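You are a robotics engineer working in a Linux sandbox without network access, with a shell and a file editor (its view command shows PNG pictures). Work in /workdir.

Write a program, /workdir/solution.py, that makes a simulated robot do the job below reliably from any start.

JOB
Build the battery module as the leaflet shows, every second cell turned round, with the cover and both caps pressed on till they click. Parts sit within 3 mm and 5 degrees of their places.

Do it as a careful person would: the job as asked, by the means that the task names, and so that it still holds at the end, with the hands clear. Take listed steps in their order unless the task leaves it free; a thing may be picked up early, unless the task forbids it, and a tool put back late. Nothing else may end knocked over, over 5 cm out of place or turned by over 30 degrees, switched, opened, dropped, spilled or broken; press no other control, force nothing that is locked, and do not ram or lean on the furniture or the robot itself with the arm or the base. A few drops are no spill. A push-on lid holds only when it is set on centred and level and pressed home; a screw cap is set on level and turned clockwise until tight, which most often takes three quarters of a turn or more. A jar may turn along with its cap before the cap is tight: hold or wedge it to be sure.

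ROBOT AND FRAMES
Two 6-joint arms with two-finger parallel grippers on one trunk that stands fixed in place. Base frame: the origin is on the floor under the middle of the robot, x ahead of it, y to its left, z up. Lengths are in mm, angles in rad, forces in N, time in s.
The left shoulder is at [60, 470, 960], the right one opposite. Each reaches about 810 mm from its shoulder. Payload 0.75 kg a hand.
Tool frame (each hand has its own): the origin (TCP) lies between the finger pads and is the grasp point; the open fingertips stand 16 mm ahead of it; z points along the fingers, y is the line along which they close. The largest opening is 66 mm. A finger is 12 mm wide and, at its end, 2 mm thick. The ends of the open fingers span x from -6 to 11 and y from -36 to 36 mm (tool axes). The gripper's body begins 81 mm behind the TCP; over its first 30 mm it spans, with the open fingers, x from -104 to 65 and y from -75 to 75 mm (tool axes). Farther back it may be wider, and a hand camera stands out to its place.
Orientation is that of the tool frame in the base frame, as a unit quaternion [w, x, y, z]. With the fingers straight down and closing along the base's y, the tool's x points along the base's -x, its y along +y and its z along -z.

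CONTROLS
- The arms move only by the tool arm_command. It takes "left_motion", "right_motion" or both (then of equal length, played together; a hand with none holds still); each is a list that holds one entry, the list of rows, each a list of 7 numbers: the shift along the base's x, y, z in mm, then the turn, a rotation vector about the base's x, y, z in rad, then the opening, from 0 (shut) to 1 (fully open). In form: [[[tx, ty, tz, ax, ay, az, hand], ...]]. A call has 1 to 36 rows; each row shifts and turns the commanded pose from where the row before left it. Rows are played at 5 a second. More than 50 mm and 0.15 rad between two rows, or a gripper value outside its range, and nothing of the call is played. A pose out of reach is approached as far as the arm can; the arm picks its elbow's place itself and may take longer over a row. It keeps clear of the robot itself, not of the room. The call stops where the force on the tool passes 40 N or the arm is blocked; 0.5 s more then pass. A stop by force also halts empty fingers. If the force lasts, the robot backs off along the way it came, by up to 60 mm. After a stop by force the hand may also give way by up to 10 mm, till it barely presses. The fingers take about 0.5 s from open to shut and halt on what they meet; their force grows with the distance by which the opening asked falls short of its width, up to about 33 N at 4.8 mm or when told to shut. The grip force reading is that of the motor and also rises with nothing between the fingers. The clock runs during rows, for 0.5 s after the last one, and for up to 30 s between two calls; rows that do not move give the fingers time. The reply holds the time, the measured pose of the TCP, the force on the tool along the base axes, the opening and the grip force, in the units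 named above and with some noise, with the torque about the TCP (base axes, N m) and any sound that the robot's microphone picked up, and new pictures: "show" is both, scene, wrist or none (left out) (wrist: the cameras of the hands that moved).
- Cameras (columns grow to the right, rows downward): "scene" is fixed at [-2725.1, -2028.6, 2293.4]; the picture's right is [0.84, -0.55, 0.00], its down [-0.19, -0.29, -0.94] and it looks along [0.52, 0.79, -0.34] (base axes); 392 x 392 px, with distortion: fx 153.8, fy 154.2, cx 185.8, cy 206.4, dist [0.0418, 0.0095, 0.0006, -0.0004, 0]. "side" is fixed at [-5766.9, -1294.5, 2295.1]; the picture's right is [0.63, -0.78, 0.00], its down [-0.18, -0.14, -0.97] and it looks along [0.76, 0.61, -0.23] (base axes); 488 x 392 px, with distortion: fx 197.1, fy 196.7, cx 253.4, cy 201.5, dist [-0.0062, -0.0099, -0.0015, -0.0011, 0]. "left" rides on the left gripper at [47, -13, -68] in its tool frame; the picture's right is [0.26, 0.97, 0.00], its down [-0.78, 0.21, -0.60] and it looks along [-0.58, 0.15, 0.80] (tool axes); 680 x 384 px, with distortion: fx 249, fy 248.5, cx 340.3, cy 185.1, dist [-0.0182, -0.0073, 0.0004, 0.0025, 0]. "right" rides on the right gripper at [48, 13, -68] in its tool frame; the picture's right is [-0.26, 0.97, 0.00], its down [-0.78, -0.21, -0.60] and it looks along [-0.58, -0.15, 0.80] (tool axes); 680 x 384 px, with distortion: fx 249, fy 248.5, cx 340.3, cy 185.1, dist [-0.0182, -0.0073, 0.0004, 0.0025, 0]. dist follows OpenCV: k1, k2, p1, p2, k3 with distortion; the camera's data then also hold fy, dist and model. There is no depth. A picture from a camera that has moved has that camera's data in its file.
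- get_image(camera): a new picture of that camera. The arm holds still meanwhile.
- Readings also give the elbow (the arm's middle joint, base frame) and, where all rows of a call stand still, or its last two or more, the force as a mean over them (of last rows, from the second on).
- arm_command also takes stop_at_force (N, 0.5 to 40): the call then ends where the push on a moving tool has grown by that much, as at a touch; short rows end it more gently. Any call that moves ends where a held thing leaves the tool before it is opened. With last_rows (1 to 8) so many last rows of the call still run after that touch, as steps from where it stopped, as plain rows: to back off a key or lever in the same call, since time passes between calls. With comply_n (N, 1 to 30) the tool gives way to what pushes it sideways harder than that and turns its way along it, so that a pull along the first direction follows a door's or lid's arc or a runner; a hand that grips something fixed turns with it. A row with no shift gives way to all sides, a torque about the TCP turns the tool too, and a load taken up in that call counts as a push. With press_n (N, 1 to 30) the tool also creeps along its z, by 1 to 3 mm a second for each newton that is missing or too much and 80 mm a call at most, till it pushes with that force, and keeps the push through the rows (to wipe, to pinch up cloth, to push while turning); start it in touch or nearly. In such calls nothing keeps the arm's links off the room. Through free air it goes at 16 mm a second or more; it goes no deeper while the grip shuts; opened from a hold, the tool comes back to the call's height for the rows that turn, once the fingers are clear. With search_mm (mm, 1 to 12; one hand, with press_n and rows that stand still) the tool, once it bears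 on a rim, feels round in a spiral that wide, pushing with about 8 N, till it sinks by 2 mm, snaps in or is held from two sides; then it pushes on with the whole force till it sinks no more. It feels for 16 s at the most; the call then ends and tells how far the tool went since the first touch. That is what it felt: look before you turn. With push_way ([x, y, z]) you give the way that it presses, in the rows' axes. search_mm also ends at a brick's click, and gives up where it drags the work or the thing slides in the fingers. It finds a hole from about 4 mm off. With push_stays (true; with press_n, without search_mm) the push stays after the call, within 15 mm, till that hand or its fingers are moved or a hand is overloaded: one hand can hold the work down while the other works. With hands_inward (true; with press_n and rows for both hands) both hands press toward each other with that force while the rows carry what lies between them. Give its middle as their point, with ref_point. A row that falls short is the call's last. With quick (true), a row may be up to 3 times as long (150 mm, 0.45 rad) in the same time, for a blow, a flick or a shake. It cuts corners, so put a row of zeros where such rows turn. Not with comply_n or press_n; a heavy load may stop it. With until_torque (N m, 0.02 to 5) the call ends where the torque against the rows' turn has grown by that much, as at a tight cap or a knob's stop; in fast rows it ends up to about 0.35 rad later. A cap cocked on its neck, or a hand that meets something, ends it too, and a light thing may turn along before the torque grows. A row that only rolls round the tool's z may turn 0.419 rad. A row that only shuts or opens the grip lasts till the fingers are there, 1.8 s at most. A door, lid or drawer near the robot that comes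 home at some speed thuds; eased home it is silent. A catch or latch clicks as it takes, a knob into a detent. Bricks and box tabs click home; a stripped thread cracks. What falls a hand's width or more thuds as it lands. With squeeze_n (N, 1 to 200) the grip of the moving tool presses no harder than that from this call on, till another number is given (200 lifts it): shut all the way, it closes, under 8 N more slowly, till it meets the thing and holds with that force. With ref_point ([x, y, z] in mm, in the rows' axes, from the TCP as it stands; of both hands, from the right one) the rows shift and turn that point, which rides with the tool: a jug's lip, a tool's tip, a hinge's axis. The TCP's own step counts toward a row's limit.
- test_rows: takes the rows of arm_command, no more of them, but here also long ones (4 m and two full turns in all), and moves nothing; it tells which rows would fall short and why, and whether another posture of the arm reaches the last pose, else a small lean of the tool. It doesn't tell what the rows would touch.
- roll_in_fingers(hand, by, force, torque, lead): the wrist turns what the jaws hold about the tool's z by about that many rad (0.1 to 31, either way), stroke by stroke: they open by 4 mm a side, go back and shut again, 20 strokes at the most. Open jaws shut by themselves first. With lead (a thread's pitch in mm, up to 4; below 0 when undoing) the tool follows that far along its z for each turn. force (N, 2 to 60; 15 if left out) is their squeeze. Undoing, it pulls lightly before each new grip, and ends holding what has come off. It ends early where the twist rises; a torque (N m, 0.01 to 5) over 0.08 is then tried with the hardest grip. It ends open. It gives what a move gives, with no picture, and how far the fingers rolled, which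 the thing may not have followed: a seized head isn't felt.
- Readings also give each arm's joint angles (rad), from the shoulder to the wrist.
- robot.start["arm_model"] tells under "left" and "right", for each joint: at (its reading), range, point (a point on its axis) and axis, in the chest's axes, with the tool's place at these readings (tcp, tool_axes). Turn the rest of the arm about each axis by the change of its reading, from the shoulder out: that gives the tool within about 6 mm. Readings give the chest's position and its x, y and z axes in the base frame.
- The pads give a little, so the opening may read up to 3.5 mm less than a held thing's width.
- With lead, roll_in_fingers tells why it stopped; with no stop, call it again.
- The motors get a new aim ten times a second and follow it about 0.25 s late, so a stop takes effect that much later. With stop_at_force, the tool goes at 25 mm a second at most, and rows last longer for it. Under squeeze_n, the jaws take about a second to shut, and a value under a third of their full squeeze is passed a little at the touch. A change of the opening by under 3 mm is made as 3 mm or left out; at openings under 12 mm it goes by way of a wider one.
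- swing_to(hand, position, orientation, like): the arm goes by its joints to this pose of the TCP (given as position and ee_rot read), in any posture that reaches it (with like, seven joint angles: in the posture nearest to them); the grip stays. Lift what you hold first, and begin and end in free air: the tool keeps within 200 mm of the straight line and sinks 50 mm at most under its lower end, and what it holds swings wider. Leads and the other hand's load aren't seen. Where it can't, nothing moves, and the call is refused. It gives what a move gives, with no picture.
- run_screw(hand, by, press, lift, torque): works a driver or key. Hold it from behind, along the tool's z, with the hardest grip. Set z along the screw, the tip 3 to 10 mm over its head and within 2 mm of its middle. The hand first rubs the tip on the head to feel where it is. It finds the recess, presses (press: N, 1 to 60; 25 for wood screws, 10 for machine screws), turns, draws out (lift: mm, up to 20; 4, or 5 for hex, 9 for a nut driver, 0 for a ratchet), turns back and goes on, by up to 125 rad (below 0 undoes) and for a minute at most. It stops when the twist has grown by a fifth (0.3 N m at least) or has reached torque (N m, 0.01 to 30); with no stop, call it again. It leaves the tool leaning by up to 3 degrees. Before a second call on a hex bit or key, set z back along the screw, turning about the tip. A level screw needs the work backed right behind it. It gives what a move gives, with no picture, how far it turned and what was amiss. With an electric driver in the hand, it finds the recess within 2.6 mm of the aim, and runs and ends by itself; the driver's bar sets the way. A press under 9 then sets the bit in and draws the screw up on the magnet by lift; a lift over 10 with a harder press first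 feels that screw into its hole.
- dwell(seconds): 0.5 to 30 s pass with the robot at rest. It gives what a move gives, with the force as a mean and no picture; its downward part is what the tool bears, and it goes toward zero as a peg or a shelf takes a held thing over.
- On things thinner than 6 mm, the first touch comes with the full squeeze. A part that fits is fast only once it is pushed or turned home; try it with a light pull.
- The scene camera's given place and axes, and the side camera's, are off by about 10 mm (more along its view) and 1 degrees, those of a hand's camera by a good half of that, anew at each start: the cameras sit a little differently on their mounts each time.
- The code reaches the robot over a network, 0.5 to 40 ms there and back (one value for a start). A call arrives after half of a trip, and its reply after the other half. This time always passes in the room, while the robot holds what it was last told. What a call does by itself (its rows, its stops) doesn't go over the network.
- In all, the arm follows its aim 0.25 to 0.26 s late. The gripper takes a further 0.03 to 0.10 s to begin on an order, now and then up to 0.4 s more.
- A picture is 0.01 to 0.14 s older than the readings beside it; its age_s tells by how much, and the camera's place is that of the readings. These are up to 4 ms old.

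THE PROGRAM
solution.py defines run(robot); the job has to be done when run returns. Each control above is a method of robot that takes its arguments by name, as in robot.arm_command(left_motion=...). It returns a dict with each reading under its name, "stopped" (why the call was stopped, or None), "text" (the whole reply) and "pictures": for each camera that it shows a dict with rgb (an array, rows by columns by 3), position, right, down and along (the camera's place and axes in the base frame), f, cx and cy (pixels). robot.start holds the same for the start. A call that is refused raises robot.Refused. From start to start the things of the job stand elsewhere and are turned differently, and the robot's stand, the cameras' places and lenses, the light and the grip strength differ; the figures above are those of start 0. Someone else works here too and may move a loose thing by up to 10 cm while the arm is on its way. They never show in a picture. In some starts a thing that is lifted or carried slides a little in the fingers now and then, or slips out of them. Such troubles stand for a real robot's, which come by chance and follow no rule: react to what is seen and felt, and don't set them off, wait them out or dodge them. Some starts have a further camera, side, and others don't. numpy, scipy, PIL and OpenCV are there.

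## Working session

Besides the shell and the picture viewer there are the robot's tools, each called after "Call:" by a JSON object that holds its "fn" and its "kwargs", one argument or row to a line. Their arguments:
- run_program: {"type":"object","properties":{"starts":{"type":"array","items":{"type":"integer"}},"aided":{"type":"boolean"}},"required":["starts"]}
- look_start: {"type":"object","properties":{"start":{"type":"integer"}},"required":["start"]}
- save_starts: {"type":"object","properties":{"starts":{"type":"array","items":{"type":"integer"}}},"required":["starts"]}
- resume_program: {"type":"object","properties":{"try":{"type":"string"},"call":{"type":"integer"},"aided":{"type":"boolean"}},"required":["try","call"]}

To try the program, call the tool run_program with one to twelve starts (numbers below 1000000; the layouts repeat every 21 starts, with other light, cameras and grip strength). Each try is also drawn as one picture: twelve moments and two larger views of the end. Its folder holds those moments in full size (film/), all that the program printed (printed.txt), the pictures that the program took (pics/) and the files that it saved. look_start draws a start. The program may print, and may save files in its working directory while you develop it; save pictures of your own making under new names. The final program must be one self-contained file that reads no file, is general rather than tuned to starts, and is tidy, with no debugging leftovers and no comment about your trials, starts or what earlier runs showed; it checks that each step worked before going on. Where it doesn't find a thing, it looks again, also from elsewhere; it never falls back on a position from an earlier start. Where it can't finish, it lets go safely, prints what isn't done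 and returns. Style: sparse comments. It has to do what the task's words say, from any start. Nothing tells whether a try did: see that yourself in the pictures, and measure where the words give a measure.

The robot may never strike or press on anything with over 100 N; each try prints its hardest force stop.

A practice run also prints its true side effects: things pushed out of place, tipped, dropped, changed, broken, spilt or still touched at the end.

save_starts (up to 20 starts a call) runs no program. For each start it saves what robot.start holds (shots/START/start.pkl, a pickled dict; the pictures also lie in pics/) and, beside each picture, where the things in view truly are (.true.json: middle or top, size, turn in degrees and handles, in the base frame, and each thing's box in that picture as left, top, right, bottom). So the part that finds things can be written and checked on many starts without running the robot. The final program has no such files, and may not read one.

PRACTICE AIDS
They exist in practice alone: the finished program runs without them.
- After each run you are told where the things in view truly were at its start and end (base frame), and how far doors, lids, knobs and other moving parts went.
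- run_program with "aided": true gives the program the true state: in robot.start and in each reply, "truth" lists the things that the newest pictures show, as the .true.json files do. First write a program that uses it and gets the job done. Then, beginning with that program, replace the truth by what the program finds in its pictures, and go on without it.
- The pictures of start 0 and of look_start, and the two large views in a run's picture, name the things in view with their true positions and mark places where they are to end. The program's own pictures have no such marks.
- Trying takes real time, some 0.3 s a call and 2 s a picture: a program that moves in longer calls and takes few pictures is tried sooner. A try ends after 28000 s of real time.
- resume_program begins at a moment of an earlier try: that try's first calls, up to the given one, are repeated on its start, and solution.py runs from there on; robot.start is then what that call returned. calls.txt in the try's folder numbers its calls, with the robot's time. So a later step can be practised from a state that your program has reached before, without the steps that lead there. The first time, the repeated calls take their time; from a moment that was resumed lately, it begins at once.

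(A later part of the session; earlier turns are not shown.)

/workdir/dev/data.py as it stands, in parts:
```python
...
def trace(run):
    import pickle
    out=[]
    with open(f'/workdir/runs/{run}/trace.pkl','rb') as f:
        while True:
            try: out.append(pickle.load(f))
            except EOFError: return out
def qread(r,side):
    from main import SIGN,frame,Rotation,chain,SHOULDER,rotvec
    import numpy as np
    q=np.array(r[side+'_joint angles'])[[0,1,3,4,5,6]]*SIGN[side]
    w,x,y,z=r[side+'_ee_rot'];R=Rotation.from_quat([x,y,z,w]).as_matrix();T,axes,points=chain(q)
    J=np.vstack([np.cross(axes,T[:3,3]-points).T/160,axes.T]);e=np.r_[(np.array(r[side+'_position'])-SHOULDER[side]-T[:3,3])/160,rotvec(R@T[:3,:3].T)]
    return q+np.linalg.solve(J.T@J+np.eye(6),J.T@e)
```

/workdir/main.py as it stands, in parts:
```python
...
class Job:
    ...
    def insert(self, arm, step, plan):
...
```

```bash
cd /workdir && for s in 22 25 30 31; do echo "## $s"; grep -v " grip \| == " runs/032_start$s/log.txt | sed -n 2,13p | cut -c1-170; done
```

```text
## 22
22 pick cell 1 right (447.8 -59.6 740.0) cost 4.3 0 0 8 30 True tilt 50 28.00 over 1.0 q2 1.11
27 at pick [0.1 -0.3 -0.7 | 0.1 0.1 0.1]
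28 width 27.70 [-0.1 -0.6 0.1 | 0.0 0.1 0.3]
28 draw in [2, 30, 2, 9] aside 0.00 (0.9 1.1) (0.8 1.4)
29 drawn [12.0 -3.9 9.0 | 0.1 -3.2 -1.3] (-5.1 -2.7 -6.1)
30 place cell 1 (554.4 -48.5 753.0) cost 2.6 14 True over 1.9 q2 1.01
40 gate 95 (0.0 0.0) False [6.9 -3.2 103.2 | -1.4 -1.7 0.2] [12.4 -8.1 93.9 | -3.9 -2.6 1.0] (-3.1 -1.7 -7.4)
49 gate 95 (0.0 0.0) False [8.0 -2.2 102.8 | -2.3 -1.4 0.0] [13.9 -10.1 94.0 | -5.2 -2.4 0.3] (-6.8 -9.5 -9.0)
58 gate 95 (0.0 0.0) False [5.4 -3.7 101.5 | -3.5 -0.3 -0.8] [12.2 -10.5 93.4 | -5.8 -1.6 -0.6] (4.2 6.0 -4.9)
67 gate 95 (0.0 0.0) False [8.4 -4.2 103.0 | -3.9 0.1 -1.1] [14.3 -10.8 91.9 | -6.4 -0.8 -1.0] (2.3 2.7 -6.8)
76 gate 95 (0.0 0.0) False [10.0 -3.8 103.9 | -4.8 0.2 -1.5] [16.6 -10.5 92.5 | -7.4 -0.9 -1.3] (-0.3 -1.0 -8.3)
85 gate 95 (0.0 0.0) False [9.0 -5.0 101.3 | -5.8 1.0 -1.9] [15.9 -12.8 93.6 | -8.4 -0.3 -1.9] (-5.3 -8.4 -9.0)
## 25
22 pick cell 1 right (349.4 -70.7 740.0) cost 2.6 0 0 8 30 True tilt 40 28.00 over 0.0 q2 1.74
27 at pick [0.1 -0.0 0.2 | -0.4 0.0 0.2]
28 width 27.60 [0.0 -0.0 0.2 | -0.4 0.1 0.2]
29 place cell 1 (505.9 -48.1 753.0) cost 1.9 14 True over 1.2 q2 1.09
40 gate 95 (0.0 0.0) False [6.5 -2.5 101.2 | -1.1 -1.5 0.3] [13.2 -6.9 96.0 | -2.9 -2.8 0.8] (-0.3 -1.0 -5.7)
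49 gate 95 (0.0 0.0) False [7.1 -2.8 102.0 | -1.6 -1.1 -0.1] [13.4 -7.5 95.9 | -3.6 -2.2 0.6] (-3.7 -4.4 -8.2)
58 gate 95 (0.0 0.0) False [7.7 -3.6 101.6 | -2.4 -0.8 -0.2] [14.2 -9.5 94.4 | -4.6 -1.9 0.3] (0.7 2.6 -5.8)
67 gate 95 (0.0 0.0) False [7.4 -2.9 102.1 | -3.0 -0.4 -0.5] [13.5 -8.2 95.0 | -5.0 -1.4 -0.1] (5.4 9.7 -3.6)
76 gate 95 (0.0 0.0) False [8.4 -2.4 101.3 | -3.6 0.0 -0.4] [14.7 -8.8 96.8 | -5.6 -1.1 -0.1] (-7.5 -11.1 -8.8)
85 gate 95 (0.0 0.0) False [7.6 -3.0 101.8 | -4.0 0.3 -1.0] [13.6 -9.9 94.6 | -6.2 -0.8 -0.7] (-2.8 -6.0 -7.7)
94 gate 95 (0.0 0.0) False [8.2 -2.4 102.0 | -4.4 0.7 -1.0] [15.1 -7.7 95.9 | -6.4 -0.5 -0.8] (7.0 12.2 -2.8)
103 gate 95 (0.0 0.0) False [8.7 -2.7 102.9 | -5.1 0.9 -1.5] [14.9 -9.7 93.3 | -7.4 -0.1 -1.6] (1.2 2.0 -5.2)
## 30
22 pick cell 1 right (388.8 -190.1 740.0) cost 2.5 0 0 8 30 True tilt 40 28.00 over 0.0 q2 1.53
27 at pick [-0.5 -0.1 0.4 | 0.1 0.1 0.2]
28 width 27.80 [-0.6 -0.0 0.5 | 0.1 0.2 0.2]
29 place cell 1 (557.2 -107.0 752.9) cost 1.7 14 True over 1.0 q2 1.15
38 gate 95 (0.0 0.0) False [4.0 -2.3 99.2 | -0.7 -1.2 0.7] [7.8 -7.0 91.7 | -2.4 -1.8 1.1] (3.3 3.7 -4.5)
47 gate 95 (0.0 0.0) False [5.1 -3.2 101.0 | -1.6 -1.0 0.1] [8.8 -8.3 92.9 | -3.4 -1.6 0.6] (11.2 11.7 -2.8)
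56 gate 95 (0.0 0.0) False [5.1 -2.2 101.9 | -2.2 -0.8 -0.2] [9.1 -8.7 90.9 | -4.5 -1.2 0.3] (-1.1 -0.3 -7.4)
64 gate 56 (0.0 0.0) False [5.9 -3.0 61.0 | -1.3 -1.2 0.6] [10.2 -7.7 55.7 | -3.2 -2.0 1.5] (-1.6 -1.4 -5.1)
73 gate 56 (0.0 0.0) False [5.0 -2.9 61.1 | -1.9 -0.4 0.5] [8.6 -8.1 57.0 | -3.7 -0.9 1.0] (-12.6 -12.0 -7.2)
82 gate 56 (0.0 0.0) False [6.0 -4.1 62.0 | -2.5 -0.2 -0.1] [10.9 -9.4 56.7 | -4.3 -1.0 0.4] (-1.5 -2.2 -4.7)
91 gate 56 (0.0 0.0) False [6.4 -3.7 61.9 | -2.9 0.3 -0.3] [11.1 -8.5 57.5 | -4.8 -0.4 0.3] (-0.5 1.5 -4.1)
100 gate 56 (0.0 0.0) False [6.7 -2.6 60.9 | -3.4 0.6 -0.4] [11.6 -7.8 57.4 | -5.2 -0.3 0.4] (3.6 4.2 -4.1)
## 31
22 pick cell 1 left (465.0 273.9 740.0) cost 11.2 0 0 8 30 False tilt 0 28.00 over 0.0 q2 1.61
28 at pick [-0.7 -0.2 -0.1 | 0.1 0.0 -0.1]
29 width 27.70 [-0.7 -0.2 -0.0 | 0.2 0.0 -0.1]
30 place cell 1 (345.0 350.0 740.0) cost 11.2 0 False over 0.0 q2 2.21
33 set down [346.2 350.2 741.2 | -0.1 0.1 90.0]
35 pick cell 1 left (346.2 350.2 740.0) cost 8.2 0 0 8 30 True tilt 70 28.00 over 0.0 q2 1.70
42 at pick [0.5 -0.3 -0.4 | -0.2 -0.2 -0.2]
43 width 27.70 [0.2 -0.5 -0.2 | -0.2 -0.2 -0.2]
44 place cell 1 (604.1 -2.6 752.9) cost 4.6 14 True over 3.4 q2 0.78
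54 gate 95 (0.0 0.0) False [5.2 0.3 106.4 | 1.6 -3.0 -0.8] [10.1 4.8 98.2 | 4.8 -4.8 -1.6] (-5.3 8.6 -5.3)
63 gate 95 (0.0 0.0) False [5.2 2.5 107.2 | 2.2 -1.9 0.5] [9.7 6.9 97.2 | 5.6 -3.6 -0.2] (-7.5 10.0 -5.7)
72 gate 95 (0.0 0.0) False [6.5 2.5 100.4 | 2.9 -2.0 0.9] [12.5 5.7 97.8 | 4.9 -4.2 0.6] (10.7 -13.5 -6.8)
```

```bash
cd /workdir && cat > dev/tr.py <<'E'
"""per-call joint trace: tr.py run lo hi"""
import sys
sys.path.insert(0,'/workdir');sys.path.insert(0,'/workdir/dev')
from main import *
from data import *
f=lambda v:' '.join('%4.0f'%x for x in v)
for n,k,kw,r,A in trace(sys.argv[1]):
    if not int(sys.argv[2])<=n<=int(sys.argv[3]): continue
    if A is None: print(n,k);continue
    side=A[0];q=qread(r,side);a=A[5];i=max(len(a)-2,0)
    print(n,side[0],'%2d'%len(a),'dq',f((q-A[3])*1e3),'| q-lead',f((q-a[i])*1e3),'| q-aim',f((q-a[-1])*1e3),'| F',f(r[side+'_wrist_force']),'STOP' if r['stopped'] else '')
    last=A,q
print('q',last[1].round(2),'learnt',f(last[0][2][0]*1e3),'/',f(last[0][2][1]*1e3))
E
python3 dev/tr.py 032_start25 29 41
```

```text
29 r 10 dq    0  -79  -24  -21   65   98 | q-lead    1   55   19   -9   -7   -8 | q-aim    1   34   11  -12   -3   -4 | F    4    3   -6 
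30 r 36 dq  125   -9 -335 -951 1093 -1385 | q-lead    3   10   12  -54  -11  -75 | q-aim   -2    5   21    4  -14    3 | F  -10  -12   -7 
31 r 36 dq  144  177 -280 -662 -975 -1902 | q-lead   -1   12   14   11    3    5 | q-aim   -1   12   14   11    3    5 | F    1    3    0 
32 r  1 dq    0   -0    1    1   -0   -7 | q-lead    1   36   22    8   -1    2 | q-aim    1   36   22    8   -1    2 | F   -3   -3   -8 
33 r  9 dq    1   14   31  -21  -31   41 | q-lead   -1   11   12    9    6    1 | q-aim    1   36   19   11    4    4 | F   -6  -10  -10 
34 r  4 dq   -0    4   -4    0    2   -3 | q-lead    0   14   13   12    6   -3 | q-aim    0   39   13   14    6   -3 | F   -0   -1   -7 
35 r  4 dq   -0    7   -4   15    0   -9 | q-lead    0   18   13   13    5   -3 | q-aim    0   43   13   21    5   -7 | F   -5   -8   -9 
36 r  4 dq    0   -1   -2   -1    1    3 | q-lead    1   40   16    9    5    1 | q-aim    1   40   16   18    5    1 | F    1    3   -5 
37 r  4 dq   -0   -0    5   -3   -5    6 | q-lead    1   41   13    6   -0    4 | q-aim    1   41   19   15   -0    4 | F    1    1   -8 
38 r  4 dq    2    0   -1   -5    7    5 | q-lead   -3   41   16   11    0   -3 | q-aim   -1   41   16   19    3   -1 | F   -4   -7   -9 
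39 r  4 dq   -0   -1    1    3   -3   -3 | q-lead    0   40   18    9    2    3 | q-aim    0   40   18   18    2    1 | F    1    3   -6 
40 r  6 dq    0   17   -1  -39   -3    4 | q-lead    0   12   17   10    1    3 | q-aim    0   36   17   10    1    3 | F   -0   -1   -6 
41 r  6 dq   -0   -1   -7  -32    3   -4 | q-lead    0   41   27    6   -4    6 | q-aim    0   41   21   15   -2    4 | F   -2   -5   -9 
q [ 0.97  0.68  1.11 -0.86  1.02 -1.98] learnt    1   -1    3  -15   -1   -0 /   -1   -4    2   -4   -1   -2
```

```bash
cd /workdir; wc -l src/*.py; ls dev; cat dev/sol_std.py
```

```text
  163 src/a_geometry.py
  150 src/b_shapes.py
  262 src/c_vision.py
   99 src/d_search.py
  230 src/e_arm.py
  223 src/f_world.py
  325 src/g_plan.py
   57 src/h_steps.py
  402 src/i_job.py
 1911 total
__pycache__
arm0.py
ba.py
ba2.py
build.py
bundle.py
c2.py
cam13.pkl
cam15.pkl
colstat.py
crop.py
data.py
ed.py
edges.py
fingerfit.py
kd.pkl
kin.py
lay.py
mkset.py
models.py
mont.py
obj.pkl
ov.py
par.pkl
rep.py
shapefit.py
shim.py
sol_std.py
t_grip.py
t_plan.py
t_rel.py
t_survey.py
tr.py
vis.py
import sys
sys.path.insert(0,'/workdir/dev')
from shim import *
def run(robot):
    job,S,resumed=begin(robot)
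    try:
        if not resumed: job.survey()
        dbg('lacking',job.world.lacking(),[b[0][:3,3] for b in job.world.boards])
        for step in job.steps:
            if not step.done: job.achieve(step)
        for arm in job.arms: job.park(arm)
        dbg('FINISHED');print('finished')
    except Exception: dbg(traceback.format_exc());print(traceback.format_exc()[-80:])
```

```bash
cd /workdir; cat src/e_arm.py
```

```text
# ---------------------------------------------------------------- arms

OPEN = 66.0
STIFFNESS = np.array([43.0, 265.0, 227.0, 10.4, 37.0, 10.4])
FRICTION = np.array([0.12, 3.0, 1.2, 0.04, 0.12, 0.04])
JITTER = np.array([1.3, 2.2, 2.5, 5.0, 5.0, 4.0]) * 1e-3
STRENGTH = 17.3  # the torque, in N m, up to which the shoulder can be relied on to rise
SUBSETS = [np.flatnonzero(bits) for bits in itertools.product((0, 1), repeat=6)][1:]


def stairs(before, path, elbow):
    """Postures, and whether each is a stair.

    With the arm nearly straight, the friction of shoulder and elbow turning against each other
    reads as a collision. They take turns below the given elbow angle, the rising one first.
    """
    for q in path:
        d = q - before
        if min(q[2], before[2]) < elbow and d[1] * d[2] < 0 and min(abs(d[1]), abs(d[2])) > 3e-4:
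            half, waiting = before + d / 2, 1 + int(d[2] > 0)
            half[[waiting, 3 - waiting]] = before[waiting], q[3 - waiting]
            half[4] -= (half[1] + half[2] - before[1] - before[2] - (d[1] + d[2]) / 2) * np.cos(q[3])
            yield half, True
            yield q, True
        else:
            yield q, False
        before = q


class Arm:
    """One arm: its calibration, and joint-level control that allows for sag and friction."""

    def __init__(self, robot, side):
        self.robot, self.side = robot, side
        self.errors = np.zeros(18)  # base pose, joint offsets, tool pose
        self.opening, self.strength = 1.0, STRENGTH
        self.learnt = np.zeros((2, 6))
        self.take(robot.start)
        self.aim, self.lost = self.q.copy(), True
        self.held, self.snaps = None, 0
        view = View(robot.start["pictures"][side])
        self.told_mount = inv(self.read) @ view.read
        self.mount, self.mount_match = view.find_mount(self.told_mount, self.width)

    def take(self, reply):
        side = self.side
        q = np.array(reply[side + "_joint angles"])[[0, 1, 3, 4, 5, 6]] * SIGN[side]
        w, x, y, z = reply[side + "_ee_rot"]
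        self.read = frame(reply[side + "_position"], Rotation.from_quat([x, y, z, w]).as_matrix())
        T, axes, points = chain(q)  # the tool's position is read more finely than the joints
        J = np.vstack([np.cross(axes, T[:3, 3] - points).T / 160, axes.T])
        r = np.r_[(self.read[:3, 3] - SHOULDER[side] - T[:3, 3]) / 160, rotvec(self.read[:3, :3] @ T[:3, :3].T)]
        self.q = q + np.linalg.solve(J.T @ J + np.eye(6), J.T @ r)
        self.width = reply[side + "_width"]
        self.force = np.array(reply.get(side + "_mean force", reply[side + "_wrist_force"]))
        self.reply = reply

    def call(self, control, **arguments):
        try:
            self.take(getattr(self.robot, control)(**arguments))
        except self.robot.Refused as refusal:
            raise Trouble(str(refusal)) from refusal
        self.snaps += "snap" in self.reply["text"]

    def base(self):
        return shifted(exp(self.errors[:6]), SHOULDER[self.side])

    def pose(self, q):
        return self.base() @ chain(q + self.errors[6:12])[0] @ exp(self.errors[12:])

    def forearm(self, q):
        q = q + self.errors[6:12]
        return self.base() @ frame(chain(q)[2][..., 3, :], turn(2, q[..., 0]) @ turn(1, q[..., 1] + q[..., 2]))

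    def joints(self, T):
        return inverse(inv(self.base()) @ T @ inv(exp(self.errors[12:]))) - self.errors[6:12]

    def tool(self):
        return self.pose(self.q)

    def view(self):
        view = View(self.reply["pictures"][self.side])
        view.free &= view.outside_fingers(self.mount, self.width)
        view.q = inverse(frame(self.read[:3, 3] - SHOULDER[self.side], (view.read @ inv(self.told_mount))[:3, :3]))
        return view

    def jacobian(self, q, point):
        _, axes, points = chain(q + self.errors[6:12])
        base = self.base()
        axes = axes @ base[:3, :3].T
        return np.vstack([np.cross(axes, point - apply(base, points)).T, axes.T])

    def give(self, q, force):
        """How far the joints yield to a force on the fingertips."""
        return self.jacobian(q, apply(self.pose(q), (0, 0, 10)))[:3].T @ force * 1e-3 / STIFFNESS

    def weight(self):
        return self.held.weight if self.held else 0.0

    def overload(self, q, weight):
        """How much more torque it takes to raise the shoulder with this weight in the hand than there is."""
        return np.maximum(shoulder_torque(q, weight)[1] - self.strength, 0) * (weight > 0)

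    def lag(self, q, way):
        """How far each joint is off its command while it moves the given way (1, -1, or 0 for at ease)."""
        edges = np.array([(-3, 0, 0, -3, -4, -3), (3, 0, 13, 3, 2, 3)]) * 1e-3 + self.give(q, -self.weight() * UP)
        edges[:, 1] = np.array(shoulder_torque(q, self.weight())) / STIFFNESS[1]
        forward, backward = edges + self.learnt
        return forward * (1 + way) / 2 + backward * (1 - way) / 2

    def play(self, aims, rest=1, look=False):
        """Commands these joint angles one after the other, a row each or more."""
        rows, before = [], self.aim
        for aim in aims:
            for n in itertools.count(1):
                T = chain(np.linspace(before, aim, n + 1))[0]
                steps = [np.r_[b[:3, 3] - a[:3, 3], rotvec(b[:3, :3] @ a[:3, :3].T)] for a, b in zip(T, T[1:])]
                if all(norm(s[:3]) < 48 and norm(s[3:]) < 0.145 for s in steps):
                    break
            rows += zip(steps, np.linspace(before, aim, n + 1)[1:])
            before = aim
        rows += [(np.zeros(6), before)] * rest
        for i in range(0, len(rows), 36):
            part = rows[i:i + 36]
            motion = [[[float(v) for v in step] + [float(self.opening)] for step, _ in part]]
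            show = "wrist" if look and i + 36 >= len(rows) else "none"
            TRACE["aims"] = self.side, self.weight(), self.learnt.copy(), self.q, self.aim, np.array([a for _, a in part])  # DBG
            self.call("arm_command", show=show, **{self.side + "_motion": motion})
            self.aim = part[-1][1]
            if self.reply["stopped"] or "out of reach" in self.reply["text"]:
                self.aim, self.lost = self.q - np.clip(0, self.lag(self.q, 1), self.lag(self.q, -1)), True
                return False
        return True

    def swing(self, q):
        """Goes by the joints to an absolute command."""
        aim = q - self.lag(q, 0)
        T = shifted(chain(aim)[0], SHOULDER[self.side])
        x, y, z, w = Rotation.from_matrix(T[:3, :3]).as_quat().tolist()
        like = np.insert(aim * SIGN[self.side], 2, 0).tolist()
        self.call("swing_to", hand=self.side, position=T[:3, 3].tolist(), orientation=[w, x, y, z], like=like)
        self.aim, self.lost = aim, bool(self.reply["stopped"])

    def follow(self, path, learn=0.0, rest=0, look=False, dragging=False):
        """Runs along a list of joint angles, leading each joint by its friction, and eases off at the end."""
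        if self.lost:
            with suppress(Trouble):
                self.swing(self.q)
        aims, at, last = [], self.q, np.zeros(6)
        for q, stair in stairs(self.q, np.minimum(path, HIGH), 0 if dragging else 0.95):
            way = np.sign(q - at) * (np.abs(q - at) > 3e-4)
            at, last = np.where(way, q, at), np.where(way, way, last)
            lead = np.where((way == 0) & stair & [0, 1, 1, 0, 0, 0], -0.3 * last, last)
            aims += [at - self.lag(q, lead)] * (3 if stair else 1)
        aims += aims[-1:] * 2 + [at - self.lag(at, 0)]
        start = self.q
        done = self.play(aims, rest, look)
        needed = shoulder_torque(self.q, self.weight())[1]
        if self.weight() and not dragging and self.q[1] > at[1] + 0.02 and 0 < self.strength - needed < 2:
            self.strength = max(needed - 0.6, STRENGTH - 2.5)
            dbg("weak", self.strength)  # DBG
        elif done and learn and not self.lost:
            miss = np.clip(self.q - at, -0.012, 0.012)
            change = np.where(np.abs(self.q - start) < 5e-4, miss - 1e-3 * last, learn * miss)
            for j in np.flatnonzero(last):
                self.learnt[int(last[j] < 0), j] += change[j]
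            self.learnt = np.clip(self.learnt, -0.015, 0.015)
        return done

    def glide(self, legs, speed=40.0, **options):
        """Runs along legs of joint angles, easing into and out of each; speed is in mm a row."""
        path = []
        for leg in legs:
            change = np.diff(leg, axis=0)
            spare = np.maximum(self.strength + 1.2 - shoulder_torque(leg[1:], self.weight())[1], 0.8)
            steps = np.max([norm(np.diff(self.pose(leg)[:, :3, 3], axis=0)), 330 * np.abs(change).max(1),
                            -100 * speed * change[:, 1] / spare], 0)
            s = np.r_[0, np.cumsum(steps)]
            if s[-1] > 0.5:
                u = np.linspace(0, 1, int(1.4 * s[-1] / speed) + 3)[1:]
                u = s[-1] * (0.4 * u + 0.3 - 0.3 * np.cos(np.pi * u))
                path += list(np.transpose([np.interp(u, s, q) for q in leg.T]))
        return self.follow(path or [self.q], **options)

    def dip(self, depth):
        """Lowers the hand by the shoulder alone, which keeps it from straying sideways."""
        angle = -depth / self.jacobian(self.q, self.tool()[:3, 3])[2, 1]
        return self.follow([self.q + angle * s * np.eye(6)[1] for s in (1 / 3, 2 / 3, 1)])

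    def felt(self, tip):
        """The force on the tip that best explains how far the joints yield, and the torques left over."""
        A = self.jacobian(self.q, apply(self.tool(), tip))[:3].T * 1e-3
        torque = STIFFNESS * (self.q - self.aim - self.lag(self.q, 0))
        force = np.linalg.lstsq(A / FRICTION[:, None], torque / FRICTION, rcond=None)[0]
        return force, torque - A @ force

    def lean(self, q, tip, force):
        """Bears straight down with this force on what the tip touches in the posture q."""
        torque = self.jacobian(q, apply(self.pose(q), tip))[2] * 1e-3 * force + self.felt(tip)[1]
        return self.play(np.linspace(self.aim, q - self.lag(q, 0) - torque / STIFFNESS, 5)[1:], 4)

    def grip(self, width, rows=4, look=False):
        self.opening = np.clip(width / OPEN, 0, 1)
        return self.play([], rows, look)

    def holds(self):
        return self.width > max(self.held.width - 5, 0.6)

    def error(self, goal, held):
        return log(inv(goal) @ self.tool() @ held)

    def settle(self, goal, held, tolerance, tries=10):
        """Nudges single joints till the frame held (in the tool) lies at the goal within the tolerance."""
        tolerance = np.array(tolerance, float)
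        for _ in range(tries):
            e = self.error(goal, held) / tolerance
            if np.abs(e).max() < 1:
                return True
            J = np.kron(np.eye(2), goal[:3, :3].T) @ self.jacobian(self.q, goal[:3, 3]) / tolerance[:, None]
            best, weak = (np.inf, None), self.overload(self.q, self.weight()) > 0
            for use in SUBSETS:
                A = J[:, use]
                step = -np.linalg.solve(A.T @ A + 300 * np.eye(len(use)), A.T @ e)
                cost = ((e + A @ step) ** 2).sum() + 0.3 * ((A * JITTER[use]) ** 2).sum() + 300 * step @ step
                step = np.bincount(use, step, 6)
                if cost < best[0] and np.abs(step).max() > 5e-4 and not (weak and step[1] < 0):
                    best = cost, step
            if best[1] is None or not self.follow([self.q + best[1]], learn=0.4):
                break
        return np.abs(self.error(goal, held) / tolerance).max() < 1
```

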